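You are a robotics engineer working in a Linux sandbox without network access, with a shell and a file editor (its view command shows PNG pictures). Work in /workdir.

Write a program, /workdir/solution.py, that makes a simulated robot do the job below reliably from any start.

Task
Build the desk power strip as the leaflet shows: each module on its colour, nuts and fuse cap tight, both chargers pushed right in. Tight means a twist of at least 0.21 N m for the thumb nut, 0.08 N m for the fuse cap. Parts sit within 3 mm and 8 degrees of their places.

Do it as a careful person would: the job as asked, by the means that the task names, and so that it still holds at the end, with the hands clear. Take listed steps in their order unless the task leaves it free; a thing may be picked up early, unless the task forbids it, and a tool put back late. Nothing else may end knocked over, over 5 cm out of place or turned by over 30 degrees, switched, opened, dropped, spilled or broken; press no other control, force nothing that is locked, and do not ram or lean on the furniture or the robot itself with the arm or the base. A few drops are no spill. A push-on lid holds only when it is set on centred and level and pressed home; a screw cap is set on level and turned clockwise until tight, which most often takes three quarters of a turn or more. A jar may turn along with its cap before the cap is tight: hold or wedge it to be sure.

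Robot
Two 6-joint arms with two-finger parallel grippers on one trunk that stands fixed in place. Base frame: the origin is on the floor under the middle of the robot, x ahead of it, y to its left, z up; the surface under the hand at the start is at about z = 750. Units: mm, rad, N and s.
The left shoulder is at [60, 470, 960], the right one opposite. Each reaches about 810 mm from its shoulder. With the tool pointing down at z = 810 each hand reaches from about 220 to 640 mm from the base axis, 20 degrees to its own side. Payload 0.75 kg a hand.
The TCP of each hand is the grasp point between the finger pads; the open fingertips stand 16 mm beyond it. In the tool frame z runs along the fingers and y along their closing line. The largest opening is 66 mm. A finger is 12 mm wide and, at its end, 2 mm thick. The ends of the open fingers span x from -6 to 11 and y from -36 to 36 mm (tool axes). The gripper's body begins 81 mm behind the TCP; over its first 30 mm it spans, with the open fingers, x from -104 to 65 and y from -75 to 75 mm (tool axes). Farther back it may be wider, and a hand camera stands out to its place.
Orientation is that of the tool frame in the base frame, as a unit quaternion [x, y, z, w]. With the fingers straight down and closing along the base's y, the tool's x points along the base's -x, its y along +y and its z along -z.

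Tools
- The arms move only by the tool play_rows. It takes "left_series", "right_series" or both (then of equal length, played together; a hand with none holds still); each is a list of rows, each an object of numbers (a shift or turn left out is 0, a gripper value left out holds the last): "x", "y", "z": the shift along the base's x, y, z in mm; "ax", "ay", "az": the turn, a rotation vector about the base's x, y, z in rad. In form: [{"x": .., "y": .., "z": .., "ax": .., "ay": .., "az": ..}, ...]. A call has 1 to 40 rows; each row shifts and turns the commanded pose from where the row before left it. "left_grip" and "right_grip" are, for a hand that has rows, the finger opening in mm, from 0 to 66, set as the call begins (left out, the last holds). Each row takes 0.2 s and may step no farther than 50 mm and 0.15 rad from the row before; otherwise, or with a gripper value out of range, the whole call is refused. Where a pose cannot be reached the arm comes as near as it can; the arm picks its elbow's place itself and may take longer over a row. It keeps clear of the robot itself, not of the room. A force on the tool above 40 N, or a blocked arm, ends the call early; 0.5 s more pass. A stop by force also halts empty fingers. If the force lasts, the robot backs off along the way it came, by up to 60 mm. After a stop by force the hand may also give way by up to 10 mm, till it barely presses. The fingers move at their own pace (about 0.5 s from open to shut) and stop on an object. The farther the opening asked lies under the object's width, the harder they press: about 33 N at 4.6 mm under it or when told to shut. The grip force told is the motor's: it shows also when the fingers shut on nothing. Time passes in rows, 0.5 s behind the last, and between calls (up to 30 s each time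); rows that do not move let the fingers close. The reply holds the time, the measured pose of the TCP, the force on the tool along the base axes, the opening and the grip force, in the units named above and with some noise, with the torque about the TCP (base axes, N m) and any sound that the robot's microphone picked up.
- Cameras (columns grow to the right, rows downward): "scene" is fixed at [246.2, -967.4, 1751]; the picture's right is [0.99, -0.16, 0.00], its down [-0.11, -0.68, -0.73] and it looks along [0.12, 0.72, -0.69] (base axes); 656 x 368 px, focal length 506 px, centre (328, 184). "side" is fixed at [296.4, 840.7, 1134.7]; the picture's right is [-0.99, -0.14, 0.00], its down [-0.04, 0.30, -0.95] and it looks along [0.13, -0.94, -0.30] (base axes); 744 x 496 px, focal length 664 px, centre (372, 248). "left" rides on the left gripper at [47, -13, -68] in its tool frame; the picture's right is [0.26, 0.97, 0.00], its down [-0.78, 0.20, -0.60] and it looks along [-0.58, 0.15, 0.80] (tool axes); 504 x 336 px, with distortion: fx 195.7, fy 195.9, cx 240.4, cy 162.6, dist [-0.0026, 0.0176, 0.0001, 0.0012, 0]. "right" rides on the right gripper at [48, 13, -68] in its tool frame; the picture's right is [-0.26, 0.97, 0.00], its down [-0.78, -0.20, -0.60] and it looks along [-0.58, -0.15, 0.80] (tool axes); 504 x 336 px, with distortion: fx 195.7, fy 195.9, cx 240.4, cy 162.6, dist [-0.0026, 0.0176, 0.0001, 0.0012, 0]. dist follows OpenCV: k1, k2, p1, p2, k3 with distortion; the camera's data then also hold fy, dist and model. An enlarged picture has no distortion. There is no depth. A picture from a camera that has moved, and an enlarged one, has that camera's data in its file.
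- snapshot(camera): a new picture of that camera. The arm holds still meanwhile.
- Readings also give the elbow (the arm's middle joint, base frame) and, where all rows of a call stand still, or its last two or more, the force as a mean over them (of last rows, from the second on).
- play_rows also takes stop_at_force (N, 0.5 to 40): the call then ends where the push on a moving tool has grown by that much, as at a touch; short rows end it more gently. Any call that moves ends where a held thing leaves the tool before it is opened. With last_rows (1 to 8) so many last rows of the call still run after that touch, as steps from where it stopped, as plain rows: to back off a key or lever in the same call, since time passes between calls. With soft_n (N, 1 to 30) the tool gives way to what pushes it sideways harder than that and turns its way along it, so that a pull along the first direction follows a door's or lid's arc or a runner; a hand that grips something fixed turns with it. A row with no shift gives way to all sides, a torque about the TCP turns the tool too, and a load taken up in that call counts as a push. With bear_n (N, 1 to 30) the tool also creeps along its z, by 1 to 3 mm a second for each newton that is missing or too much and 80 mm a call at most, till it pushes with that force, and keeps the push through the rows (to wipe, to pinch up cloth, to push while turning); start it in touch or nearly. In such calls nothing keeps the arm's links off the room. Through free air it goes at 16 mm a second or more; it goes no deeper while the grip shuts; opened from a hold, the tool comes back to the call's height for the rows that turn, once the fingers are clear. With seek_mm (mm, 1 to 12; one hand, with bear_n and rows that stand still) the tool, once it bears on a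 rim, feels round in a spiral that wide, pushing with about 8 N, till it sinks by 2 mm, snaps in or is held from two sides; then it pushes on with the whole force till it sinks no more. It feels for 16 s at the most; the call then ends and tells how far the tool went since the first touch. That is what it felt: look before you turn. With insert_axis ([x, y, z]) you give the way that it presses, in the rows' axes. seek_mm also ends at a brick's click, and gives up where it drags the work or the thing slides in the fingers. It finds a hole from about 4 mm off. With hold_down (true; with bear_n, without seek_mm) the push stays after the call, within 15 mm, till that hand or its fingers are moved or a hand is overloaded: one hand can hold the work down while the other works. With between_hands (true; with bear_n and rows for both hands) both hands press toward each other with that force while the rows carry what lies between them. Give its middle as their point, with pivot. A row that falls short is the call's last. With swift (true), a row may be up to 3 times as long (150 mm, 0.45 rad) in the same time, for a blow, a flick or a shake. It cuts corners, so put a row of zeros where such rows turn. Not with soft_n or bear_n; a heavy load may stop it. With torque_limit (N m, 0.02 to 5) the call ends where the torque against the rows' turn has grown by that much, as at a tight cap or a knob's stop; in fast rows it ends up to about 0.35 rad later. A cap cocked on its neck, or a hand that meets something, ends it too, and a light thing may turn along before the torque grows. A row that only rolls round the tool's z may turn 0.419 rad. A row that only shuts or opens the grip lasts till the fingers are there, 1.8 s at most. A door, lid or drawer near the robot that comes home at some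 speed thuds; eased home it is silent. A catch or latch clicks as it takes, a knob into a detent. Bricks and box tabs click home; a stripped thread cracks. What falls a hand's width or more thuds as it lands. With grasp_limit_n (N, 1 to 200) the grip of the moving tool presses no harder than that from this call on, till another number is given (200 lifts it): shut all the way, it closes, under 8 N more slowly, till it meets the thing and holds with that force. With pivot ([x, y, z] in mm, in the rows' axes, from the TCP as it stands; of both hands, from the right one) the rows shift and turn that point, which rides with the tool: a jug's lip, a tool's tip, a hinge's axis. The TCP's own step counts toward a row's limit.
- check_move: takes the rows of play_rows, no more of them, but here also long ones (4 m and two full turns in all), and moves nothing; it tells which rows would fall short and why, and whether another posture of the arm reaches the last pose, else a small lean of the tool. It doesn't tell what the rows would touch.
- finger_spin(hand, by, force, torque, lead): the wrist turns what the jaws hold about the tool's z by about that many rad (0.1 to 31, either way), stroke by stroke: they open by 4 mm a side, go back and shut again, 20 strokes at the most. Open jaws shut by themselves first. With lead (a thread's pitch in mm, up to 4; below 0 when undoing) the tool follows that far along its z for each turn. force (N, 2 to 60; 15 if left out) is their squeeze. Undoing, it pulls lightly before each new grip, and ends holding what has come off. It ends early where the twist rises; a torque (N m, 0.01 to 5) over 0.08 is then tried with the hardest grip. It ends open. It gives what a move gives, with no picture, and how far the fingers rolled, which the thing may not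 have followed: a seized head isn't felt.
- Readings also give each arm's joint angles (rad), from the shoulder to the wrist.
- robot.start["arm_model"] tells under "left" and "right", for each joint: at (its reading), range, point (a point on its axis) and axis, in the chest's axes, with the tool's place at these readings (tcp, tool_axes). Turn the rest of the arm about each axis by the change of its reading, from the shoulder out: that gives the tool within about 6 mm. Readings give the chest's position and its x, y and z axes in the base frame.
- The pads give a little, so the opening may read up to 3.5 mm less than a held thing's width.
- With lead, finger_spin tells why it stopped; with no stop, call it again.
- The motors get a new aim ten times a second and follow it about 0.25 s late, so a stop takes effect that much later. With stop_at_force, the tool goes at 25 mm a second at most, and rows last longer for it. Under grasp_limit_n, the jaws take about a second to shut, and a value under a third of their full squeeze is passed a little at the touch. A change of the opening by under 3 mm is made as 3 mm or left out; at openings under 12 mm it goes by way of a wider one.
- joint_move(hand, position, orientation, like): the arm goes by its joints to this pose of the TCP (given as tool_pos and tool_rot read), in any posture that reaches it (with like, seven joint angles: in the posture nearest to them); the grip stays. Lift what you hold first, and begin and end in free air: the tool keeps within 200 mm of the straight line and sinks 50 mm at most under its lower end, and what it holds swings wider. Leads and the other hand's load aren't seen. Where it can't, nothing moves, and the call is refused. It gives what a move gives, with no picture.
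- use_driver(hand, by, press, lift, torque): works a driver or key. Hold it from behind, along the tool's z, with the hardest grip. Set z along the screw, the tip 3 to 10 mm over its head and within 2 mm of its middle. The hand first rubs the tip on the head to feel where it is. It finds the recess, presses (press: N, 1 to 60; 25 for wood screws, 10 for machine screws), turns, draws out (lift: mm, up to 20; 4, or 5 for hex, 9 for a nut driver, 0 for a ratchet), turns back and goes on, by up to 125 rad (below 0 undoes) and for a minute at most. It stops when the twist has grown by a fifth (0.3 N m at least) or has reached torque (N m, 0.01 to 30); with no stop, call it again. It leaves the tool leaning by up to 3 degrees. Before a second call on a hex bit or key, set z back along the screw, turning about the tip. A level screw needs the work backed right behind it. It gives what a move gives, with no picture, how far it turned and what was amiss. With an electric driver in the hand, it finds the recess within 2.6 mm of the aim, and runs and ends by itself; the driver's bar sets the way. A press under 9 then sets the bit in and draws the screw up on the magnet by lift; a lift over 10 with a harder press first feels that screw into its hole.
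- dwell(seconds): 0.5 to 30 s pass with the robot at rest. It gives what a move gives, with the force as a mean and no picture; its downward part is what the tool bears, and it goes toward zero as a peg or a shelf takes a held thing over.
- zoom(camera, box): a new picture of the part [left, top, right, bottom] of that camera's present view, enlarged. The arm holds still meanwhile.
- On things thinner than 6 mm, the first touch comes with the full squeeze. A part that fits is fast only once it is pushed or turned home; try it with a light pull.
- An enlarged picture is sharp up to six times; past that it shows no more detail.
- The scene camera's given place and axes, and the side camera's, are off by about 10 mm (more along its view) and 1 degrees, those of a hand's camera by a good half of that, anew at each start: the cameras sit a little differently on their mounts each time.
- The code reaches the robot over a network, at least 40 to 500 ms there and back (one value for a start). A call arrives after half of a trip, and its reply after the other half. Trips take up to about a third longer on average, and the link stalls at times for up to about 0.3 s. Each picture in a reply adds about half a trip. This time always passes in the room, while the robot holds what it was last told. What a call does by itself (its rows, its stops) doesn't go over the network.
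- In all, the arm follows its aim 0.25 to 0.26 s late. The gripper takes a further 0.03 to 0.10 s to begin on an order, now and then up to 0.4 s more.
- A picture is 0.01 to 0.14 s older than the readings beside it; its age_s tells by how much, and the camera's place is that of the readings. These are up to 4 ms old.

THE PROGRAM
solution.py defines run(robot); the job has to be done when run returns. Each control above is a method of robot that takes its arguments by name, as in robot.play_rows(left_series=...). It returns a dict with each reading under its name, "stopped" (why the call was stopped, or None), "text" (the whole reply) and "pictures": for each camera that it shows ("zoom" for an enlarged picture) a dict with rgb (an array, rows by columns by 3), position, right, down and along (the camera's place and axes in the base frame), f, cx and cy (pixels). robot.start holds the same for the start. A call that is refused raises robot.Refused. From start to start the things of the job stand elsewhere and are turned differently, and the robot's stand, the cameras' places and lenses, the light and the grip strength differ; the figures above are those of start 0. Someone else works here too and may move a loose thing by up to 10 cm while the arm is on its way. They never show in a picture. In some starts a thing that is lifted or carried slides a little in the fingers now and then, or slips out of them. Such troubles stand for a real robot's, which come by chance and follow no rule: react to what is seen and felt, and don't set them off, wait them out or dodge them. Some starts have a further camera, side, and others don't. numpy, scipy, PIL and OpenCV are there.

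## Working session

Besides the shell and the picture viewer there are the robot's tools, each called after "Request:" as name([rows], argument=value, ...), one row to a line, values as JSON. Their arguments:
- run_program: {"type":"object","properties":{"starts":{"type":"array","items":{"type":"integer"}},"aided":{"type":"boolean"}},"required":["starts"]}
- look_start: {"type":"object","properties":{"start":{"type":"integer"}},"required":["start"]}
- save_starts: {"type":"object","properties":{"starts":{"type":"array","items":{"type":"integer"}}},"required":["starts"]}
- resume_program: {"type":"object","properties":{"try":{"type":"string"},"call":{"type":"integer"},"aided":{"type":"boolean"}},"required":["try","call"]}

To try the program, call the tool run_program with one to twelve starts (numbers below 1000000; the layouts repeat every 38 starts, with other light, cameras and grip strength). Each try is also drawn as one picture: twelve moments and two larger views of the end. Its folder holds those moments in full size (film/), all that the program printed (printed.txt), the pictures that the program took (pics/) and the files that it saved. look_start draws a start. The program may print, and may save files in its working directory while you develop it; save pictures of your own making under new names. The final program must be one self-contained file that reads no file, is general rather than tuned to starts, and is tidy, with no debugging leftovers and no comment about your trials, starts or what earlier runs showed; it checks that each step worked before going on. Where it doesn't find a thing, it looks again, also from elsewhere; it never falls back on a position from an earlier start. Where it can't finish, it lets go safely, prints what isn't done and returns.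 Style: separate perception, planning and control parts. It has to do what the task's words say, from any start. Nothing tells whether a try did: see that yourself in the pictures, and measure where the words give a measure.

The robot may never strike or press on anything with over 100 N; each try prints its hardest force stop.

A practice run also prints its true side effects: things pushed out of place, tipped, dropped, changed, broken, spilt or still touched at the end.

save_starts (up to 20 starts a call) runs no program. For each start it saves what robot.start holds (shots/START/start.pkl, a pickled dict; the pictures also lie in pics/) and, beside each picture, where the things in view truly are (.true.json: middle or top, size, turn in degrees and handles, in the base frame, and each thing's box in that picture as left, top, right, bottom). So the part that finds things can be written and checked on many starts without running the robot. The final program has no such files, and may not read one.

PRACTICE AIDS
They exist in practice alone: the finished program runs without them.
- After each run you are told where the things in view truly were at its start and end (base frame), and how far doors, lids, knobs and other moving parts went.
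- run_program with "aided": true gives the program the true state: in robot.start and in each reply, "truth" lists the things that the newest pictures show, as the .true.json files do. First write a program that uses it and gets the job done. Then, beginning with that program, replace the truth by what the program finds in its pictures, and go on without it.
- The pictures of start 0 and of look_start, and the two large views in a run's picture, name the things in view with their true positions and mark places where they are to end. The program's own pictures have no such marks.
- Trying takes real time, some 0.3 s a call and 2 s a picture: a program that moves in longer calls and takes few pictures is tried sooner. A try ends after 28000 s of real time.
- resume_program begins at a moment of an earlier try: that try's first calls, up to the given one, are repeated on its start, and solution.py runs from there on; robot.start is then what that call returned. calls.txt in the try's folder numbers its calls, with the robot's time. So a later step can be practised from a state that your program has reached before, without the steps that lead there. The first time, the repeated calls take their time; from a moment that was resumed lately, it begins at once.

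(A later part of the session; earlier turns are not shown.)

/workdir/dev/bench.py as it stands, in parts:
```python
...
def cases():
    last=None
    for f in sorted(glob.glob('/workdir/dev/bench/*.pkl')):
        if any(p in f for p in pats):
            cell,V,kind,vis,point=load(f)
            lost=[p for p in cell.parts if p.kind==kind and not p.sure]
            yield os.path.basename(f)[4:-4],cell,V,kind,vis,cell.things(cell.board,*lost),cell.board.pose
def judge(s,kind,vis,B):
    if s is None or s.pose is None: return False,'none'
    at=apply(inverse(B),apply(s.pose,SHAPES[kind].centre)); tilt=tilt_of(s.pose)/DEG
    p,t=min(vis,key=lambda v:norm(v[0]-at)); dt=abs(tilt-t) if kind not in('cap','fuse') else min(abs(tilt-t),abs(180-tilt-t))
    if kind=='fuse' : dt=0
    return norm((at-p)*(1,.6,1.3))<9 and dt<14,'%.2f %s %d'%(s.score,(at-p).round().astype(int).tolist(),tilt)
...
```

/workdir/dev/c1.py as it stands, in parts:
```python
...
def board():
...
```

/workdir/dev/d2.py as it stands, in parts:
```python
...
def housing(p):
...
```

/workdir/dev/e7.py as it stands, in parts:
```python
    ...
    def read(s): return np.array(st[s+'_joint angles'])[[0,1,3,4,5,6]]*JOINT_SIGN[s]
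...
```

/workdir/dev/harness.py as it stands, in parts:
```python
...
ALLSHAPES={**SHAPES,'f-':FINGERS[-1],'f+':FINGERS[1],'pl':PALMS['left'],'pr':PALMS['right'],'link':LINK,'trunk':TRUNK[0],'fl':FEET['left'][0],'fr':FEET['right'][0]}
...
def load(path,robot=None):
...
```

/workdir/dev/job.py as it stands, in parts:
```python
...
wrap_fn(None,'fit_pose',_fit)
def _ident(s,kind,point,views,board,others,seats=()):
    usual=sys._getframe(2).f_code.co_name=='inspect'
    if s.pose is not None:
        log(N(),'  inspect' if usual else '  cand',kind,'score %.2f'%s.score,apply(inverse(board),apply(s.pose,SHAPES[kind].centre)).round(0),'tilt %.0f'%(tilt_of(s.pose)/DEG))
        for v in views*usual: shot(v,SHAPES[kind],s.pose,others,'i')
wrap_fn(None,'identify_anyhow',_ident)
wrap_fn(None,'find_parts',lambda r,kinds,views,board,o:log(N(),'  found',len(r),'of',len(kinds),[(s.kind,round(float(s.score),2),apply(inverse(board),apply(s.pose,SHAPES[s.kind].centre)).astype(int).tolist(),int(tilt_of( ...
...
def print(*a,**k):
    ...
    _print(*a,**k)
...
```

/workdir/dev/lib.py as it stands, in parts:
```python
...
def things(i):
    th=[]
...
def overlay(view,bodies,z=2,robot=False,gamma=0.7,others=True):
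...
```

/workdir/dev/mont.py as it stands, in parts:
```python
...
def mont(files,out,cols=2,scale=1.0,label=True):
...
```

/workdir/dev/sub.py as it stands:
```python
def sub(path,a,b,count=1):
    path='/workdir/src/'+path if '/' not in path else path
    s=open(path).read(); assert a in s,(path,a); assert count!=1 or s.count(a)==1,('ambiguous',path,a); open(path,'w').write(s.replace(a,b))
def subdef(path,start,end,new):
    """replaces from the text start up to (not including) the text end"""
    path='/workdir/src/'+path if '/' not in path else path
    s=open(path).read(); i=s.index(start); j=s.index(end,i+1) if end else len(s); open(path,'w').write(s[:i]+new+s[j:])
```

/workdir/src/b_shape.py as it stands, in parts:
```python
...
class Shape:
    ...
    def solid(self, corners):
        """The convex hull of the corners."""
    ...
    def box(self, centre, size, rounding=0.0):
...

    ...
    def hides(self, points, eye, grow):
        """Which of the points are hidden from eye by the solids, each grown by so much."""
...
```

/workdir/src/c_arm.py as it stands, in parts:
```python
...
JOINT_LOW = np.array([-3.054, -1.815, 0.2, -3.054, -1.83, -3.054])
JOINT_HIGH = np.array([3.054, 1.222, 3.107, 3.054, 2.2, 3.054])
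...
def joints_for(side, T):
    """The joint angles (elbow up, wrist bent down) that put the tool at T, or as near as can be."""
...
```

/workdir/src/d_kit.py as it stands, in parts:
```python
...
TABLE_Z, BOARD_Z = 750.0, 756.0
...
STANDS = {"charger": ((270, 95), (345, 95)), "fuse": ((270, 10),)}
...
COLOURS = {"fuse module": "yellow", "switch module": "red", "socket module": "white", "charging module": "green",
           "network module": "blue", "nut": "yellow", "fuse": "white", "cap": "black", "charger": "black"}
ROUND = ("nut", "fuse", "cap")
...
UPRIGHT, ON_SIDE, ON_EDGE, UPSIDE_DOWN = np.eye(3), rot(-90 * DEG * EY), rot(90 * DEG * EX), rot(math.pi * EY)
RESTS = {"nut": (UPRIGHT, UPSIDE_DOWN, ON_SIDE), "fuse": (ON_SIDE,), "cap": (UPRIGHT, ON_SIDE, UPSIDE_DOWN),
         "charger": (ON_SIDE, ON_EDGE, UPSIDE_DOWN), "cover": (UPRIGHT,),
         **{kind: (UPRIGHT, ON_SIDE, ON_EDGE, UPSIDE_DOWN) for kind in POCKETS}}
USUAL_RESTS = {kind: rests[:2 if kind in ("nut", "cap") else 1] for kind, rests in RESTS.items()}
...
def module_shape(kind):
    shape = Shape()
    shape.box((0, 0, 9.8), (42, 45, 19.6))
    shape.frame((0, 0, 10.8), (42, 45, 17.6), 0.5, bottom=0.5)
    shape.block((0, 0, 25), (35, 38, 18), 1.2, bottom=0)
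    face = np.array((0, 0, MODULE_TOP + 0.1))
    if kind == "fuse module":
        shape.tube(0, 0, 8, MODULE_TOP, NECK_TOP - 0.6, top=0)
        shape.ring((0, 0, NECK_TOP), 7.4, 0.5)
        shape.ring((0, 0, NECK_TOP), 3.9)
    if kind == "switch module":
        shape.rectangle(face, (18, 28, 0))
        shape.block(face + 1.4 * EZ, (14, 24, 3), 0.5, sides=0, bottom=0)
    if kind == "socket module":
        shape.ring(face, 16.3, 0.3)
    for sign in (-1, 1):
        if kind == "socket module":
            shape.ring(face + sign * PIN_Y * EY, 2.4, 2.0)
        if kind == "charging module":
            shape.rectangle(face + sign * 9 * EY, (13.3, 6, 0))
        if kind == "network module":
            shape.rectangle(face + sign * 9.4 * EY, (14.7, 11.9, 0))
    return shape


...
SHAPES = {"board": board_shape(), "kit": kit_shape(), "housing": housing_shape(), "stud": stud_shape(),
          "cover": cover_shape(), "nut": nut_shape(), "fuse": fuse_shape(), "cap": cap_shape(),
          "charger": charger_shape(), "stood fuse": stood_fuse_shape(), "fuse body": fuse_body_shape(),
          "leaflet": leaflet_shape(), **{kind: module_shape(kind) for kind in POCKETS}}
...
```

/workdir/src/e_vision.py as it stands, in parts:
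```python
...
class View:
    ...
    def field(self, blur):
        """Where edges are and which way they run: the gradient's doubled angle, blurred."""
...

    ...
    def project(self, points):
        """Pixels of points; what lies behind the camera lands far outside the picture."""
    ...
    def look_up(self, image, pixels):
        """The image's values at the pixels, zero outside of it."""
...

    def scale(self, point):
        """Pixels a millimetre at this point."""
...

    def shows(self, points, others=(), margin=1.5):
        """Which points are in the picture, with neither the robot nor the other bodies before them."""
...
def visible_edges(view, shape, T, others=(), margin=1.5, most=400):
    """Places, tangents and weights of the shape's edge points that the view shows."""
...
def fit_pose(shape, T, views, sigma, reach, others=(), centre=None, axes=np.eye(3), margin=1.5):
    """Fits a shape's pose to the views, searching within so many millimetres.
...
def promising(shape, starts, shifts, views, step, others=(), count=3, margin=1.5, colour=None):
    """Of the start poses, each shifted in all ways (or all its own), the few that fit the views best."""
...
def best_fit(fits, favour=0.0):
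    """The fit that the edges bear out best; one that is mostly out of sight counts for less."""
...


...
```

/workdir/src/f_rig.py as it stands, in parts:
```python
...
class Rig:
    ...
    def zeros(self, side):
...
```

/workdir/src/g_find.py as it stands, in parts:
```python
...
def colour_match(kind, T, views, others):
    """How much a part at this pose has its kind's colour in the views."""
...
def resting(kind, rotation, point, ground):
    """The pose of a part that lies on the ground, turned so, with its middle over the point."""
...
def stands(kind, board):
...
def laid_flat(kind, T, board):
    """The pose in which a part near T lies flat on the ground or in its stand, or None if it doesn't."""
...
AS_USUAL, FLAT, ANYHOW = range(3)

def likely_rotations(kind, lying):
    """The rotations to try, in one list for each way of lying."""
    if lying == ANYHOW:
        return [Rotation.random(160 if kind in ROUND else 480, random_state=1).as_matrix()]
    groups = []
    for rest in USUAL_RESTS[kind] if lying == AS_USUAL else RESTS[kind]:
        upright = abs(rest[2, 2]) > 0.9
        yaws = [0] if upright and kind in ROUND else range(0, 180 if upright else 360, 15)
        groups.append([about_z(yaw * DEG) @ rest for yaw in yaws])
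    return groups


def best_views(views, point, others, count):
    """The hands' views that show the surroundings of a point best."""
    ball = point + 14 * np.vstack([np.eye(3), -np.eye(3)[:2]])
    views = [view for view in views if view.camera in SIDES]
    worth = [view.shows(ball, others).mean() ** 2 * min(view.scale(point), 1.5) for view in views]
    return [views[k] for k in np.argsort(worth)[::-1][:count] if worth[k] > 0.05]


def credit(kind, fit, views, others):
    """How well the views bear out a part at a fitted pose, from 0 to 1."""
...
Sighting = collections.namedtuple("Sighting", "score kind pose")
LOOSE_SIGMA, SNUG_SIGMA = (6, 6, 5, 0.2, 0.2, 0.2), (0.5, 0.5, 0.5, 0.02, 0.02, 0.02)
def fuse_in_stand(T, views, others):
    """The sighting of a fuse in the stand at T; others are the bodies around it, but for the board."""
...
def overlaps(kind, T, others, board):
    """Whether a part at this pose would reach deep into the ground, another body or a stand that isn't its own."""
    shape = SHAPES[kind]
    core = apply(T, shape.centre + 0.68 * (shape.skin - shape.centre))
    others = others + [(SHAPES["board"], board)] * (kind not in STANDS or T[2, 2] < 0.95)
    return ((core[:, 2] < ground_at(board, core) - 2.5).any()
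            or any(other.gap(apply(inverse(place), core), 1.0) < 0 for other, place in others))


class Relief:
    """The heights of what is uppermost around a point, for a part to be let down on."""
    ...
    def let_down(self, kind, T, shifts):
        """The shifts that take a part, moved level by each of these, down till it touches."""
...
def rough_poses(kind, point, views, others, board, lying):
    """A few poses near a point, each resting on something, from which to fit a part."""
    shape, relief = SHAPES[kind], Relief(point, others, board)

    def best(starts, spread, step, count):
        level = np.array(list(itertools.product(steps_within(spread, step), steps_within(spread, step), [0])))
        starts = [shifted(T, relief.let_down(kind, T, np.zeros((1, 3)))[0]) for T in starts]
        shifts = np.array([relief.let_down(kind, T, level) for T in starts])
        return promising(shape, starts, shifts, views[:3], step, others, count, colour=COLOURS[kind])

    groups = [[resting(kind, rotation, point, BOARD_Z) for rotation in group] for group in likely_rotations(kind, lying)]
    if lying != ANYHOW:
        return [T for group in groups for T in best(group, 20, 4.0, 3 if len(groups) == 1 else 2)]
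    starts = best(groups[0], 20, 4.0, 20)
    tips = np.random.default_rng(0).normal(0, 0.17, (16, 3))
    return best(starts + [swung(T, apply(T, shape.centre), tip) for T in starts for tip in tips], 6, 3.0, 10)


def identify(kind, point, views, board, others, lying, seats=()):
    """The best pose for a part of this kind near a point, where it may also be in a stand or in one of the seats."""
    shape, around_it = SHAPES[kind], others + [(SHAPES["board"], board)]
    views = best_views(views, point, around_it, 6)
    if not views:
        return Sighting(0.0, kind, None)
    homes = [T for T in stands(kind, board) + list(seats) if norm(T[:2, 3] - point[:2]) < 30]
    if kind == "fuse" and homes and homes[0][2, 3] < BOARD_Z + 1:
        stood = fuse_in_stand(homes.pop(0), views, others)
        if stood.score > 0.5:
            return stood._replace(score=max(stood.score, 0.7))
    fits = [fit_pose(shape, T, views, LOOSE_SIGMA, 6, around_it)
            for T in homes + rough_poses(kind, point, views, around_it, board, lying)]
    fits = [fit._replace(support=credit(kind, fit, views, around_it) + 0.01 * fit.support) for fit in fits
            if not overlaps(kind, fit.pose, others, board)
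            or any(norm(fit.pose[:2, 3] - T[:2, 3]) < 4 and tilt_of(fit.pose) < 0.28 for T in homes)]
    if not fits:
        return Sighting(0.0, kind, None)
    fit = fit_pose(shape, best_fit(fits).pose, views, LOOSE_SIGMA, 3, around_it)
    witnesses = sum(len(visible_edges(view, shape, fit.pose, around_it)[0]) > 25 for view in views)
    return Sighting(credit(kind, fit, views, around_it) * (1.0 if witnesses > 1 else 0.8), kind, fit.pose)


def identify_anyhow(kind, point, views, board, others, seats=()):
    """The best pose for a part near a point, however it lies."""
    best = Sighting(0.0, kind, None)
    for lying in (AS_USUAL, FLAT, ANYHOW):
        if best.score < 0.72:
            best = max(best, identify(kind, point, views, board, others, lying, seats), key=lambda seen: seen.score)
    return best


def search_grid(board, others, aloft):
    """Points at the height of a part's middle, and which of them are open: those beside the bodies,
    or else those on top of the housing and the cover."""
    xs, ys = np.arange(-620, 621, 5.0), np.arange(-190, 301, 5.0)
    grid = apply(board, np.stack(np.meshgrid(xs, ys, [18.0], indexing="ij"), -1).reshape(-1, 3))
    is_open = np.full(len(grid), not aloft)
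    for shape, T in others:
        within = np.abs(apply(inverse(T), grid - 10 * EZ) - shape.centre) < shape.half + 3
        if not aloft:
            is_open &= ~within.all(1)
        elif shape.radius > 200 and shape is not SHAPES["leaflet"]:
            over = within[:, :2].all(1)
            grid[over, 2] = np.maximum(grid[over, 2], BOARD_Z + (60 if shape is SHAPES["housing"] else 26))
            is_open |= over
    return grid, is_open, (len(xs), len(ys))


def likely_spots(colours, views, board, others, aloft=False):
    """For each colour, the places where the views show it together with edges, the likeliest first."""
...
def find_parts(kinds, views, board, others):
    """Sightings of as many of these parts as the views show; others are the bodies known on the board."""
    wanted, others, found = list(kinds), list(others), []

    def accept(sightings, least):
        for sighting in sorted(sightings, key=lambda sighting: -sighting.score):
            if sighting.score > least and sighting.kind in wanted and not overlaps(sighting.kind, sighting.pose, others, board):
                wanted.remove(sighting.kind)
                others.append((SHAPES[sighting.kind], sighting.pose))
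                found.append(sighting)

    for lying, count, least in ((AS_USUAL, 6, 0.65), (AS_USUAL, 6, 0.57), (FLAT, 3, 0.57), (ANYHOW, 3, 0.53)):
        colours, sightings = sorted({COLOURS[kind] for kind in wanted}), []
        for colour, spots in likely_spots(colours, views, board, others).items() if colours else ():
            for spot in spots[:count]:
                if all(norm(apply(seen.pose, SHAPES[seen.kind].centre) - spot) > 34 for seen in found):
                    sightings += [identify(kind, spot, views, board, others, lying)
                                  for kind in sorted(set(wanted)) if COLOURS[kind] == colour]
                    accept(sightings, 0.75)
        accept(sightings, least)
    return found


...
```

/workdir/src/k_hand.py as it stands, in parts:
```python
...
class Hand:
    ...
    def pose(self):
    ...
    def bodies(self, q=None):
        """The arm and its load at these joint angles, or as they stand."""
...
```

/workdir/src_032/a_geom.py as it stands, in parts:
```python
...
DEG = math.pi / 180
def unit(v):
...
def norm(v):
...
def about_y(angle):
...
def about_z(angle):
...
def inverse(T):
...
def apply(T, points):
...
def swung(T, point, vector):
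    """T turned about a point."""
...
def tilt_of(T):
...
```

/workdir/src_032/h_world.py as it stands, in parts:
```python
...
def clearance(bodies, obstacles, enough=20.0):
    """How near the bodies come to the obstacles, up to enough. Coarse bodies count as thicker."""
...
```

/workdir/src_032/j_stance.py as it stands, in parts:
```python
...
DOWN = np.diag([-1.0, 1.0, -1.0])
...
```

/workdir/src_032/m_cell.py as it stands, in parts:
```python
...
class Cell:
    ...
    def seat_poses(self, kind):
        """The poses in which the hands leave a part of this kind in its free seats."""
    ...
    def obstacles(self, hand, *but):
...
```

```bash
cd /workdir; rm dev/bench/033-52_06{51,56,75,80}* dev/bench/033-52_0706*; python3 - <<'E'
exec(open('/workdir/dev/sub.py').read())
sub('g_find.py','''    others = others + [(SHAPES["board"], board)] * (kind not in STANDS or T[2, 2] < 0.95)
''','''    if kind not in STANDS or T[2, 2] < 0.95:
        others = others + [(SHAPES["board"], board)]
''')
sub('g_find.py','''            if sighting.score > least and sighting.kind in wanted and not overlaps(sighting.kind, sighting.pose, others, board):
                wanted.remove(sighting.kind)
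                others.append((SHAPES[sighting.kind], sighting.pose))
''','''            score, kind, T = sighting
            if score > least and kind in wanted and not overlaps(kind, T, others, board):
                wanted.remove(kind)
                others.append((SHAPES[kind], T))
''')
E
export OMP_NUM_THREADS=1; python3 dev/bench.py ident 033-52 033-78 033-54_0 033-54_11 > /tmp/a.txt 2>&1 & python3 dev/bench.py ident 033-81 033-54_13 033-54_14 > /tmp/b.txt 2>&1; wait; cat /tmp/a.txt /tmp/b.txt
```

```text
52_0877_S fuse [-97, 87, 3] 90 sc 1.1 BAD 0.31 [-9, 1, 10] 144 2s
78_0317_I charging module [78, 37, 44] 90 sc 3.5 BAD 0.50 [0, 0, -9] 96 6s
78_0322_S charging module [78, 37, 44] 90 sc 1.5 BAD 0.55 [0, -9, 12] 84 6s
78_0326_I charging module [78, 37, 44] 90 sc 3.7 BAD 0.50 [19, -7, 3] 87 6s
ident 37 of 41 62 s
81_0192_I socket module [83, 38, 44] 90 sc 3.2 BAD 0.50 [4, -6, -3] 143 5s
81_0197_S socket module [83, 38, 44] 90 sc 1.5 BAD 0.62 [-8, -16, 12] 93 6s
81_0205_S socket module [83, 38, 44] 90 sc 1.0 BAD 0.73 [1, 1, -12] 169 1s
81_0250_S socket module [83, 38, 44] 90 sc 1.1 BAD 0.74 [-10, -1, 10] 97 1s
81_0278_I socket module [83, 38, 44] 90 sc 2.4 BAD 0.59 [-20, -23, 17] 110 6s
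81_0401_I socket module [83, 38, 44] 90 sc 3.9 BAD 0.54 [-11, 2, 2] 173 5s
81_1284_I charger [-53, 34, 54] 61 sc 2.7 BAD 0.63 [-9, 4, 6] 118 7s
81_1288_S charger [-53, 34, 54] 61 sc 1.2 BAD 0.63 [0, 6, 11] 63 6s
81_1342_S charger [-53, 34, 54] 61 sc 0.9 BAD 0.72 [-2, -1, 9] 113 6s
81_1361_S charger [-53, 34, 54] 61 sc 1.3 BAD 0.68 [-8, 3, 6] 118 7s
81_1577_S charger [-71, -130, 13] 90 sc 1.5 BAD 0.61 [-1, 4, 8] 104 6s
81_1600_I charger [-51, 34, 53] 63 sc 2.7 BAD 0.56 [-3, 9, 5] 64 7s
81_1615_I charger [-51, 34, 53] 63 sc 2.9 BAD 0.58 [-10, 4, 5] 116 7s
81_1632_I charger [-51, 34, 53] 63 sc 2.8 BAD 0.59 [-9, 4, 6] 116 7s
81_1656_S charger [-71, -130, 13] 90 sc 0.9 BAD 0.56 [12, 6, -1] 105 7s
81_1670_S charger [-51, 34, 53] 63 sc 1.3 BAD 0.62 [-9, 2, 8] 113 7s
ident 25 of 41 205 s
```

```bash
cd /workdir; rm dev/bench/033-81_1{284,288,342,361,600,615,632,670}*; cat > /tmp/n.py <<'E'
exec(open('/workdir/dev/lib.py').read())
ims=[]
for name in sys.argv[1:]:
    cell,V,kind,vis,point=load(glob.glob('/workdir/dev/bench/*%s*'%name)[0]); B=cell.board.pose
    lost=[q for q in cell.parts if q.kind==kind and not q.sure]; others=cell.things(*lost); sh=SHAPES[kind]
    c=apply(B,vis[0][0]); t=time.time()
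    S=[pose(c,about_z(y*DEG)@ON_SIDE@about_z(r*DEG))@pose(-sh.centre) for y in range(0,360,10) for r in range(0,180,10)]
    sf=np.array(list(itertools.product((-6,-3,0,3,6),(-6,-3,0,3,6),(-3,0,3))))
    P=promising(sh,S,sf,V,3.0,others,12,colour=COLOURS[kind])
    F=[fit_pose(sh,T,V,LOOSE_SIGMA,6,others) for T in P]
    print(name,['%.2f'%f.support for f in F]); f=best_fit(F)
    H=inverse(cell.housing.pose)@f.pose
    print(f.support,credit(kind,f,V,others),f.count,apply(H,sh.centre),H[:3,:3].round(2).tolist(),overlaps(kind,f.pose,cell.things(cell.board,*lost),B),'let down',Relief(c,others,B).let_down(kind,f.pose,np.zeros((1,3))))
    for v in V:
        im=overlay(v,[(sh,f.pose)]+others,1.5); cc=((v.project(apply(f.pose,sh.centre))+.5)*1.5); ims.append(cv2.getRectSubPix(im,(440,400),tuple(map(float,cc))))
mont(ims,'/tmp/m.png',4,0.8,False)
E
python3 /tmp/n.py 78_0317 78_0326 81_0192 81_0401
```

```text
78_0317 ['0.38', '0.32', '0.81', '0.31', '0.38', '0.81', '0.35', '0.38', '0.42', '0.41', '0.50', '0.31']
0.8126205681379706 0.8126205681379706 605 [80.81 -1.76 44.95] [[-0.0, -0.03, 1.0], [-0.6, 0.8, 0.02], [-0.8, -0.6, -0.02]] False let down [[ 0.    0.   -0.76]]
78_0326 ['0.60', '0.78', '0.37', '0.41', '0.39', '0.60', '0.38', '0.48', '0.41', '0.78', '0.37', '0.19']
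0.7809538542450049 0.7809538542450049 505 [79.75 -1.93 45.65] [[0.01, -0.01, 1.0], [-0.59, 0.8, 0.01], [-0.8, -0.59, -0.0]] False let down [[ 0.    0.   -1.21]]
81_0192 ['0.54', '0.46', '0.40', '0.42', '0.52', '0.65', '0.32', '0.71', '0.46', '0.41', '0.42', '0.36']
0.7099046358066466 0.7099046358066466 280 [86.11  5.94 44.43] [[0.51, 0.86, -0.01], [-0.01, 0.01, 1.0], [0.86, -0.51, 0.01]] False let down [[ 0.    0.   -2.45]]
81_0401 ['0.58', '0.66', '0.66', '0.55', '0.58', '0.59', '0.42', '0.58', '0.44', '0.38', '0.37', '0.40']
0.6597623127206469 0.6597623127206469 352 [86.08  7.32 45.91] [[0.51, 0.86, -0.01], [-0.0, 0.02, 1.0], [0.86, -0.51, 0.01]] False let down [[ 0.    0.   -3.26]]
```

View /tmp/m.png

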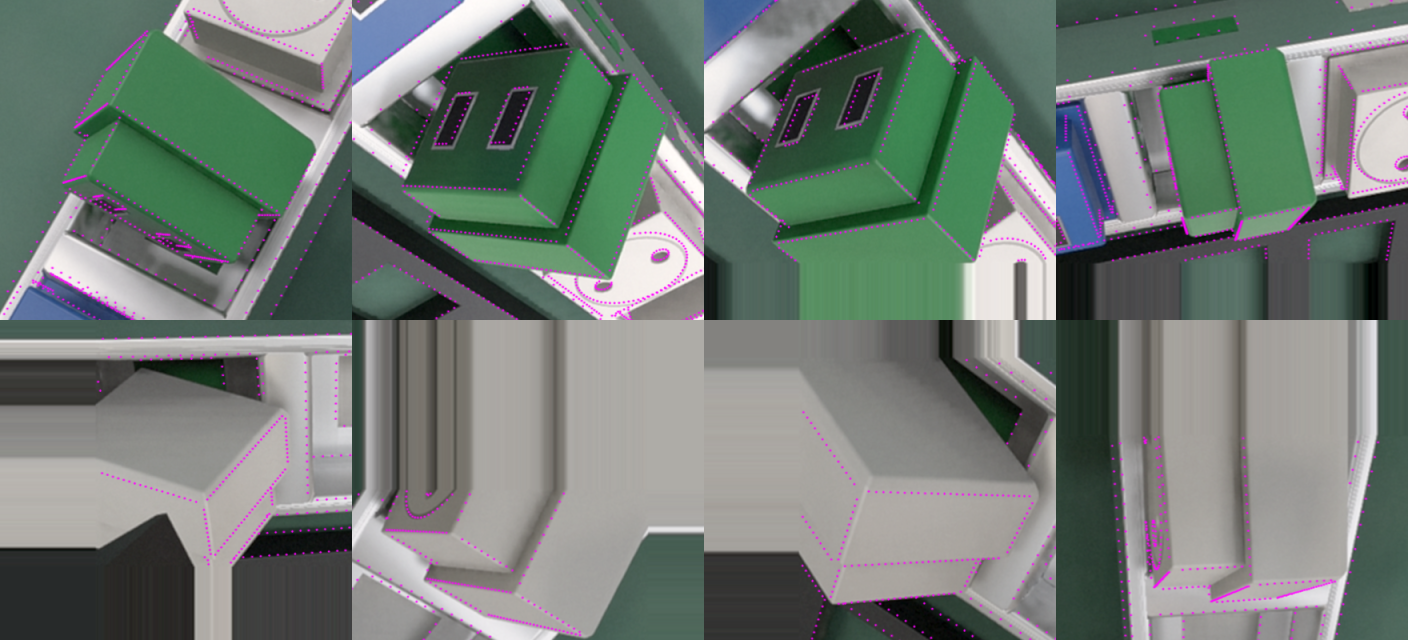

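```bash
cd /workdir; python3 - <<'E'
exec(open('/workdir/dev/sub.py').read())
subdef('g_find.py','def likely_rotations(','def best_views','''def likely_rotations(kind, lying):
    """The rotations to try, in the board's axes, in one list for each way of lying."""
    if lying == ANYHOW:
        tipped = [about_z(yaw * DEG) @ about_y(tip * DEG) @ rest for rest in (UPRIGHT, about_z(90 * DEG), ON_EDGE)
                  for yaw in (0, 90, 180, 270) for tip in range(5, 180, 10)]
        return [tipped, Rotation.random(160 if kind in ROUND else 400, random_state=1).as_matrix()]
    groups = []
    for rest in USUAL_RESTS[kind] if lying == AS_USUAL else RESTS[kind]:
        upright = abs(rest[2, 2]) > 0.9
        yaws = [0] if upright and kind in ROUND else range(0, 180 if upright else 360, 15)
        groups.append([about_z(yaw * DEG) @ rest for yaw in yaws])
    return groups


''')
subdef('g_find.py','    groups = [[resting(kind, rotation','def identify(','''    def tipped(starts, by):
        tips = np.random.default_rng(0).normal(0, by, (12, 3))
        return starts + [swung(T, apply(T, shape.centre), tip) for T in starts for tip in tips]

    groups = [[resting(kind, board[:3, :3] @ rotation, point, BOARD_Z) for rotation in group]
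              for group in likely_rotations(kind, lying)]
    if lying != ANYHOW:
        return [T for group in groups for T in best(group, 20, 4.0, 3 if len(groups) == 1 else 2)]
    return [T for group, by in zip(groups, (0.07, 0.17))
            for T in best(tipped(best(group, 20, 4.0, 20), by), 5, 2.5, 8)]


''')
sub('d_kit.py','''    shape.box((0, 0, 9.8), (42, 45, 19.6))
''','''    shape.solid([(x * (21 - chamfer), y * (22.5 - chamfer), z)
                 for x in (-1, 1) for y in (-1, 1) for z, chamfer in ((0, 2), (2, 0), (19.6, 0))])
''')
E
export OMP_NUM_THREADS=1; python3 dev/bench.py ident 033-52 033-78 033-54_0 033-54_11 > /tmp/a.txt 2>&1 & python3 dev/bench.py ident 033-81 033-54_13 033-54_14 > /tmp/b.txt 2>&1; wait; cat /tmp/a.txt /tmp/b.txt
```

```text
52_0877_S fuse [-97, 87, 3] 90 sc 1.1 BAD none 3s
ident 40 of 41 68 s
54_1456_S charger [89, 36, 61] 90 sc 1.2 BAD 0.49 [5, -9, 6] 106 7s
81_0192_I socket module [83, 38, 44] 90 sc 3.2 BAD 0.45 [0, -2, -12] 176 6s
81_0205_S socket module [83, 38, 44] 90 sc 1.0 BAD 0.72 [-11, -32, 18] 128 7s
81_0250_S socket module [83, 38, 44] 90 sc 1.1 BAD 0.75 [-10, -1, 10] 97 1s
81_0278_I socket module [83, 38, 44] 90 sc 2.4 BAD 0.61 [-19, -23, 19] 111 6s
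81_0401_I socket module [83, 38, 44] 90 sc 3.9 BAD 0.72 [0, -3, -12] 166 1s
ident 27 of 33 175 s
```

```bash
cd /workdir; python3 - <<'E'
exec(open('/workdir/dev/sub.py').read())
subdef('g_find.py','def identify(','def search_grid','''def identify(kind, point, views, board, others, seats=(), lyings=(AS_USUAL, FLAT, ANYHOW)):
    """The best pose for a part of this kind near a point, where it may also be in a stand or in one of the seats."""
    shape, around_it = SHAPES[kind], others + [(SHAPES["board"], board)]
    views = best_views(views, point, around_it, 6)
    homes = [T for T in stands(kind, board) + list(seats) if norm(T[:2, 3] - point[:2]) < 30]
    if views and kind == "fuse" and homes and homes[0][2, 3] < BOARD_Z + 1:
        stood = fuse_in_stand(homes.pop(0), views, others)
        if stood.score > 0.5:
            return stood._replace(score=max(stood.score, 0.7))

    def at_home(T):
        return any(norm(T[:2, 3] - home[:2, 3]) < 4 and tilt_of(T) < 0.28 for home in homes)

    fits, starts = [], list(homes)
    for lying in lyings if views else ():
        for T in starts + rough_poses(kind, point, views, around_it, board, lying):
            fit = fit_pose(shape, T, views, LOOSE_SIGMA, 6, around_it)
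            if at_home(fit.pose) or not overlaps(kind, fit.pose, others, board):
                fits.append(fit._replace(support=credit(kind, fit, views, around_it) + 0.01 * fit.support))
        starts, best = [], best_fit(fits) if fits else None
        if best and best.support > 0.73 and (at_home(best.pose) or laid_flat(kind, best.pose, board) is not None):
            break
    if not fits:
        return Sighting(0.0, kind, None)
    fit = fit_pose(shape, best_fit(fits).pose, views, LOOSE_SIGMA, 3, around_it)
    witnesses = sum(len(visible_edges(view, shape, fit.pose, around_it)[0]) > 25 for view in views)
    return Sighting(credit(kind, fit, views, around_it) * (1.0 if witnesses > 1 else 0.8), kind, fit.pose)


''')
sub('g_find.py','identify(kind, spot, views, board, others, lying)','identify(kind, spot, views, board, others, lyings=[lying])')
sub('g_find.py','identify_anyhow(','identify(')
sub('o_look.py','identify_anyhow(','identify(')
E
sed -i 's/identify_anyhow/identify/' dev/bench.py; sed -i "s/def _ident(s,kind,point,views,board,others,seats=()):/def _ident(s,kind,point,views,board,others,seats=(),lyings=None):\n    if lyings: return/; s/wrap_fn(None,'identify_anyhow',_ident)/wrap_fn(None,'identify',_ident)/" dev/job.py
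export OMP_NUM_THREADS=1; python3 dev/bench.py find 033-52 033-78 033-54_0 033-54_11 > /tmp/a.txt 2>&1 & python3 dev/bench.py find 033-81 033-54_13 033-54_14 > /tmp/b.txt 2>&1; wait; cat /tmp/a.txt /tmp/b.txt
```

```text
Still running in the background as job /tmp/bash_jobs.1000/572c50adab62 (pid 8883).
```

```bash
cd /workdir; cat /tmp/a.txt /tmp/b.txt; ls runs/033_start78/c33*.pkl runs/033_start78/c32*.pkl; cat > /tmp/n.py <<'E'
exec(open('/workdir/dev/lib.py').read())
cell,n=load('runs/033_start78/c336.pkl'); h=cell.hands['right']; B=cell.board.pose
print(h.pose, h.joints, cell.hands['left'].pose[:3,3], h.opening, cell.explored)
for sh,T in cell.obstacles(h):
    c=clearance(h.bodies(),[(sh,T)],22)
    if c<22: print(next((k for k,v in ALLSHAPES.items() if v is sh),'?'),c)
goal=pose((340,-490,1010),DOWN); print(joints_for('right',goal),JOINT_LOW,JOINT_HIGH)
E
python3 /tmp/n.py; awk '$1>=326 && $1<=346' runs/033_start78/dev.txt | cut -c1-130 | grep -v cand
```

```text
52_0877_S fuse [-97, 87, 3] 90 sc 1.1 BAD 0.58 [67, -65, 52] 93 later [False, False, False] 33s
52_0885_I fuse [-97, 87, 3] 90 sc 2.9 BAD 0.59 [22, 124, 11] 133 later [] 3s
52_0926_I cap [351, 30, 13] 90 sc 2.9 BAD 0.70 [40, 60, 29] 107 later [True, False] 14s
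54_1131_I cap [-44, -10, 13] 89 sc 2.7 BAD 0.66 [93, 34, 44] 78 later [True, False, False, False] 26s
54_1135_S cap [-44, -10, 13] 89 sc 1.1 BAD 0.75 [92, 37, 49] 87 later [True, False, False, False] 24s
78_0266_S socket module [-61, -46, 22] 90 sc 0.9 BAD 0.73 [35, 80, 19] 41 later [False] 15s
find 35 of 41 286 s
54_1387_S charger [310, 110, 18] 51 sc 1.2 BAD 0.77 [-146, -68, 55] 141 later [True, True, False] 25s
81_0192_I socket module [83, 38, 44] 90 sc 3.2 BAD 0.59 [-50, -6, -1] 57 later [False, False, False, False] 38s
81_0197_S socket module [83, 38, 44] 90 sc 1.5 BAD 0.75 [-17, -12, 16] 93 later [False, False, False, False, False, False] 57s
81_0205_S socket module [83, 38, 44] 90 sc 1.0 BAD 0.78 [-56, 0, -8] 44 later [False] 12s
81_0223_S socket module [83, 38, 44] 90 sc 1.1 BAD 0.77 [-469, 95, -19] 156 later [] 4s
81_0233_S socket module [83, 38, 44] 90 sc 0.7 BAD 0.75 [-62, -7, -5] 42 later [False] 12s
81_0250_S socket module [83, 38, 44] 90 sc 1.1 BAD 0.76 [-72, -9, 17] 147 later [] 11s
81_1007_I cap [392, 58, 12] 90 sc 2.9 BAD 0.61 [-153, 85, 9] 31 later [False, True, True] 18s
81_1049_I cap [-72, 121, 13] 89 sc 2.5 BAD 0.69 [-30, 39, 14] 49 later [False, False, False, True] 40s
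81_1053_S cap [-72, 121, 13] 89 sc 1.1 BAD 0.73 [60, 32, 11] 130 later [False, False, True] 41s
81_1589_I charger [-71, -130, 13] 90 sc 3.1 BAD 0.66 [-49, -58, 1] 85 later [True, True, True] 29s
81_1656_S charger [-71, -130, 13] 90 sc 0.9 BAD 0.81 [172, 82, -32] 88 later [False, False] 20s
find 21 of 33 845 s
runs/033_start78/c336.pkl
runs/033_start78/c338.pkl
[[  -0.1     0.98    0.17  429.02]
 [   0.97    0.14   -0.22 -135.15]
 [  -0.24    0.14   -0.96  884.57]
 [   0.      0.      0.      1.  ]] [ 0.85  0.61  1.28 -0.28  1.31  2.37] [ 337.62  488.01 1008.33] 65.9 True
charging module 2.5757931738840867
[-0.07 -0.24  2.    0.    1.38 -0.07] [-3.05 -1.81  0.2  -3.05 -1.83 -3.05] [3.05 1.22 3.11 3.05 2.2  3.05]
326 INSPECT charging module
330   inspect charging module score 0.49 [82. 27. 33.] tilt 86
330     true charging module [78. 37. 44.] tilt 90
330 INSPECT charging module
334   inspect charging module score 0.55 [106.  39.  40.] tilt 138
334     true charging module [78. 37. 44.] tilt 90
334 SEARCH charging module
334 PRINT Trying again: no free way for the right hand.
336 INSPECT charging module
336 PRINT Trying again: no free way for the right hand.
338 INSPECT charging module
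338 PRINT Trying again: no free way for the right hand.
340 INSPECT charging module
340 PRINT Trying again: no free way for the right hand.
342 INSPECT charging module
342 PRINT Trying again: no free way for the right hand.
344 PRINT SKIP the charging module could not be fitted
344 PLAN cover 0 [  0 130   5] pick:r30/w19 seat:r30/w19
345 PRINT Trying again: no free way for the right hand.ls: cannot access 'runs/033_start78/c32*.pkl': No such file or directory
```

```bash
cd /workdir; cat > dev/bench_cands.py <<'E'
exec(open('/workdir/dev/bench.py').read().split('good=n=0')[0])
out=[]
for name,cell,V,kind,vis,others,B in cases():
    colour=COLOURS[kind]
    rows=[likely_spots([colour],V,B,others,a)[colour][:2] for a in (False,True)]
    for spot in rows[0]+rows[1]+[apply(B,vis[0][0])]:
        s=identify(kind,spot,V,B,others,cell.seat_poses(kind))
        if s.score>0.42: out.append((name,s.score,s.pose,judge(s,kind,vis,B)[0]))
pickle.dump(out,open('/tmp/cands_%s.pkl'%mode,'wb'))
E
export OMP_NUM_THREADS=1; (timeout 570 python3 dev/bench_cands.py a 52_0885 52_0926 52_1100 52_1096 54_1131 54_1135 54_1144 78_0266 78_0271 78_0317 54_1387 54_1395 54_1456 54_1471 52_0497 54_0382 54_0227 54_1087 54_1320 > /tmp/a.txt 2>&1 &) ; timeout 570 python3 dev/bench_cands.py b 81_0192 81_0197 81_0205 81_0414 81_0401 81_1007 81_1049 81_1053 81_1093 81_1589 81_0942 81_0138 81_0998 > /tmp/b.txt 2>&1; sleep 5; cat /tmp/a.txt /tmp/b.txt; ls -la /tmp/cands*
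```

```text
-rw-r--r-- 1 agent agent 8069 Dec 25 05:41 /tmp/cands_b.pkl
```

```bash
cd /workdir; sleep 100; ls -la /tmp/cands*; pgrep -f bench_cands; cat > /tmp/f.py <<'E'
exec(open('/workdir/dev/lib.py').read())
C=[c for f in glob.glob('/tmp/cands_*.pkl') for c in pickle.load(open(f,'rb'))]
def clutter(kind,T,views,others):
    shape=SHAPES[kind]; vals=[]
    for view in views:
        eye=apply(inverse(T),view.eye)
        facing=(unit(eye-shape.skin)*shape.normals).sum(1)>0.2
        p=shape.skin[facing]; p=apply(T,p[~shape.hides(p,eye,-0.15)]); p=p[view.shows(p,others)]
        e=visible_edges(view,shape,T,others)[0]
        if len(p)<3 or len(e)<3: continue
        px=view.project(p); d=np.linalg.norm(px[:,None]-view.project(e),axis=2).min(1)
        px=px[d>2+1.5*view.scale(T[:3,3])]
        vals+=list(np.linalg.norm(view.look_up(view.field(max(1.0,round(view.scale(T[:3,3])*0.7))),px),axis=1))
    return np.mean(vals) if vals else -1,len(vals)
rows=[];last=None
for name,score,T,ok in C:
    if name!=last: cell,V,kind,vis,point=load('/workdir/dev/bench/033-'+name+'.pkl'); last=name; seen=[]
    if any(norm(apply(T,SHAPES[kind].centre)-s)<5 for s in seen): continue
    seen.append(apply(T,SHAPES[kind].centre))
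    lost=[p for p in cell.parts if p.kind==kind and not p.sure]; others=cell.things(*lost)
    n=[len(visible_edges(v,SHAPES[kind],T,others)[0]) for v in V]; n0=[len(visible_edges(v,SHAPES[kind],T)[0]) for v in V]
    rows.append((kind,ok,name,'sc %.1f'%V[0].scale(T[:3,3]),'score %.2f col %.2f'%(score,colour_match(kind,T,V,others)),'clut %.2f %d'%clutter(kind,T,V,others),n,n0))
for r in sorted(rows): print(*r)
E
python3 /tmp/f.py | cut -c1-120
```

```text
-rw-r--r-- 1 agent agent 12247 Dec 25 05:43 /tmp/cands_a.pkl
-rw-r--r-- 1 agent agent  8069 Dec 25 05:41 /tmp/cands_b.pkl
cap False 52_0926_I sc 2.8 score 0.43 col 0.46 clut 0.21 116 [160, 236] [160, 236]
cap False 54_1087_I sc 3.0 score 0.73 col 1.00 clut 0.13 3 [0, 107] [0, 107]
cap False 54_1131_I sc 3.1 score 0.66 col 0.92 clut 0.35 34 [0, 107] [0, 127]
cap False 54_1135_S sc 1.1 score 0.58 col 0.55 clut 0.26 107 [231, 163] [237, 163]
cap False 54_1135_S sc 1.8 score 0.56 col 0.66 clut 0.24 119 [235, 153] [235, 183]
cap False 54_1135_S sc 2.0 score 0.56 col 0.30 clut -1.00 0 [0, 72] [0, 214]
cap False 81_1049_I sc 2.2 score 0.63 col 0.80 clut 0.10 59 [163, 0] [163, 0]
cap False 81_1053_S sc 1.0 score 0.70 col 0.47 clut 0.27 109 [236, 235] [236, 235]
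cap False 81_1093_I sc 3.2 score 0.46 col 0.43 clut 0.19 115 [172, 195] [172, 195]
cap True 52_0926_I sc 2.9 score 0.64 col 0.90 clut 0.37 122 [219, 187] [234, 195]
cap True 54_1087_I sc 3.2 score 0.64 col 0.95 clut 0.26 142 [194, 195] [194, 195]
cap True 54_1131_I sc 2.7 score 0.65 col 0.94 clut 0.44 105 [79, 195] [79, 195]
cap True 54_1135_S sc 1.1 score 0.62 col 0.84 clut 0.52 111 [188, 226] [194, 236]
cap True 54_1144_I sc 3.6 score 0.58 col 0.88 clut 0.34 141 [193, 195] [193, 195]
cap True 81_0998_I sc 2.9 score 0.53 col 0.94 clut 0.36 138 [221, 194] [230, 194]
cap True 81_1007_I sc 3.0 score 0.54 col 0.88 clut 0.35 121 [228, 196] [230, 196]
cap True 81_1049_I sc 2.6 score 0.59 col 0.93 clut 0.27 109 [221, 226] [227, 232]
cap True 81_1053_S sc 1.0 score 0.69 col 0.95 clut 0.36 101 [197, 194] [197, 194]
cap True 81_1093_I sc 3.3 score 0.47 col 0.77 clut 0.39 131 [195, 234] [195, 234]
charger False 52_1096_S sc 1.2 score 0.47 col 0.44 clut 0.32 117 [230, 207] [250, 224]
charger False 52_1096_S sc 1.3 score 0.54 col 0.41 clut 0.15 100 [141, 169] [141, 169]
charger False 52_1100_I sc 3.7 score 0.58 col 0.89 clut 0.01 22 [0, 77] [0, 77]
charger False 54_1320_I sc 3.0 score 0.58 col 0.75 clut 0.08 83 [133, 184] [133, 186]
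charger False 54_1387_S sc 1.3 score 0.77 col 0.50 clut 0.13 19 [0, 84] [0, 84]
charger False 54_1387_S sc 1.4 score 0.49 col 0.45 clut 0.20 101 [154, 260] [154, 260]
charger False 54_1456_S sc 1.5 score 0.62 col 0.55 clut 0.33 147 [222, 192] [265, 192]
charger False 54_1471_S sc 0.9 score 0.55 col 0.47 clut 0.42 113 [252, 214] [252, 214]
charger True 52_1096_S sc 1.2 score 0.73 col 0.69 clut 0.13 157 [232, 201] [259, 220]
charger True 52_1100_I sc 2.9 score 0.76 col 0.67 clut 0.15 204 [224, 202] [260, 219]
charger True 54_1320_I sc 3.3 score 0.69 col 0.78 clut 0.08 186 [193, 213] [209, 258]
charger True 54_1387_S sc 1.1 score 0.69 col 0.88 clut 0.15 138 [211, 227] [239, 268]
charger True 54_1395_I sc 2.9 score 0.79 col 0.82 clut 0.06 154 [227, 186] [234, 186]
charger True 54_1456_S sc 1.3 score 0.67 col 0.87 clut 0.11 131 [239, 249] [248, 260]
charger True 54_1471_S sc 1.0 score 0.74 col 0.62 clut 0.16 164 [201, 198] [225, 243]
charger True 81_1589_I sc 3.0 score 0.61 col 0.55 clut 0.23 185 [183, 202] [201, 219]
charger True 81_1589_I sc 3.3 score 0.52 col 0.55 clut 0.28 193 [126, 182] [145, 205]
charging module False 78_0317_I sc 3.8 score 0.55 col 0.58 clut 0.21 188 [134, 165] [134, 197]
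charging module True 54_0227_I sc 3.2 score 0.75 col 0.90 clut 0.06 256 [316, 315] [316, 315]
charging module True 78_0317_I sc 3.4 score 0.81 col 0.83 clut 0.15 226 [289, 316] [289, 316]
charging module True 81_0138_I sc 3.7 score 0.75 col 0.85 clut 0.07 252 [316, 316] [316, 316]
fuse False 52_0885_I sc 2.3 score 0.59 col 1.00 clut -1.00 0 [0, 86] [0, 91]
fuse True 52_0885_I sc 2.9 score 0.71 col 0.72 clut 0.75 16 [76, 102] [142, 146]
fuse True 81_0942_I sc 3.2 score 0.64 col 0.67 clut 0.47 13 [146, 146] [146, 146]
nut True 52_0497_I sc 2.9 score 0.83 col 0.89 clut 0.41 46 [162, 162] [185, 187]
nut True 54_0382_S sc 1.2 score 0.85 col 0.89 clut 0.63 17 [160, 120] [184, 191]
socket module False 78_0266_S sc 0.6 score 0.63 col 1.00 clut 0.17 60 [191, 315] [208, 315]
socket module False 78_0266_S sc 0.6 score 0.76 col 1.00 clut 0.43 93 [286, 143] [292, 143]
socket module False 78_0266_S sc 0.8 score 0.73 col 0.85 clut 0.53 152 [297, 264] [313, 286]
socket module False 78_0266_S sc 0.9 score 0.59 col 0.43 clut 0.60 80 [35, 313] [35, 313]
socket module False 81_0192_I sc 3.0 score 0.54 col 1.00 clut 0.32 196 [306, 321] [346, 368]
socket module False 81_0192_I sc 3.3 score 0.45 col 0.76 clut 0.33 147 [297, 88] [297, 88]
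socket module False 81_0192_I sc 3.3 score 0.59 col 0.82 clut 0.17 178 [77, 7] [122, 7]
socket module False 81_0197_S sc 1.0 score 0.61 col 0.92 clut 0.34 106 [175, 230] [175, 230]
socket module False 81_0197_S sc 1.1 score 0.59 col 0.82 clut 0.36 63 [180, 245] [180, 245]
socket module False 81_0197_S sc 1.5 score 0.60 col 0.83 clut 0.50 168 [319, 251] [341, 251]
socket module False 81_0197_S sc 1.5 score 0.63 col 0.88 clut 0.57 222 [313, 185] [313, 185]
socket module False 81_0197_S sc 1.6 score 0.74 col 0.78 clut 0.40 207 [313, 178] [313, 178]
socket module False 81_0205_S sc 0.7 score 0.67 col 1.00 clut 0.12 72 [0, 269] [0, 280]
socket module False 81_0205_S sc 1.0 score 0.73 col 0.78 clut 0.45 151 [189, 240] [210, 315]
socket module False 81_0205_S sc 1.0 score 0.78 col 0.96 clut 0.50 132 [297, 174] [315, 198]
socket module False 81_0205_S sc 1.3 score 0.57 col 1.00 clut 0.21 42 [0, 252] [0, 252]
socket module False 81_0205_S sc 1.4 score 0.60 col 0.51 clut 0.55 70 [0, 314] [0, 314]
socket module False 81_0401_I sc 3.4 score 0.57 col 0.92 clut 0.35 211 [334, 283] [340, 312]
socket module False 81_0401_I sc 3.7 score 0.58 col 0.99 clut 0.32 206 [135, 100] [163, 164]
socket module False 81_0401_I sc 4.1 score 0.56 col 0.97 clut 0.16 186 [169, 94] [172, 115]
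socket module False 81_0414_I sc 3.2 score 0.61 col 0.97 clut 0.35 136 [206, 166] [256, 210]
socket module False 81_0414_I sc 4.4 score 0.55 col 0.70 clut 0.23 189 [170, 166] [170, 166]
socket module True 78_0266_S sc 1.0 score 0.84 col 0.81 clut 0.39 132 [181, 220] [181, 220]
socket module True 78_0271_I sc 4.0 score 0.86 col 0.98 clut 0.05 256 [199, 207] [199, 207]
socket module True 81_0414_I sc 3.7 score 0.68 col 0.99 clut 0.08 208 [209, 257] [209, 298]
```

```bash
cd /workdir; sed -n '/^def cap_shape/,/^def /p' src/d_kit.py; cat > /tmp/n.py <<'E'
exec(open('/workdir/dev/lib.py').read())
C=[c for f in glob.glob('/tmp/cands_*.pkl') for c in pickle.load(open(f,'rb'))]; ims=[]
for want in ('52_0926_I','81_0998_I','81_1093_I'):
    name,score,T,ok=[c for c in C if c[0]==want and c[3]][0]
    cell,V,kind,vis,point=load('/workdir/dev/bench/033-'+name+'.pkl'); sh=SHAPES[kind]
    for v in V:
        v.jitter=1e-2; f=fit_pose(sh,T,[v],(2,2,.3,.01,.01,.01),3); print(f.support)
        im=overlay(v,[(sh,f.pose)],2.5,gamma=0.5); cc=((v.project(apply(f.pose,sh.centre))+.5)*2.5); ims.append(cv2.getRectSubPix(im,(440,400),tuple(map(float,cc))))
mont(ims,'/tmp/m.png',3,1,False)
E
python3 /tmp/n.py
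```

```text
def cap_shape():
    shape = Shape(1.2)
    shape.tube(0, 0, 13, 0, 33, top=0.5)
    shape.prism(0, 0, 11.2, 33, 36)
    shape.ring((0, 0, 36), 11.2)
    shape.ring((0, 0, 0), 8.6)
    return shape


def charger_shape():
0.681835834099936
0.6105524955624151
0.5615927963701712
0.5564747962585175
0.49388686648303753
0.47036129158746415
```

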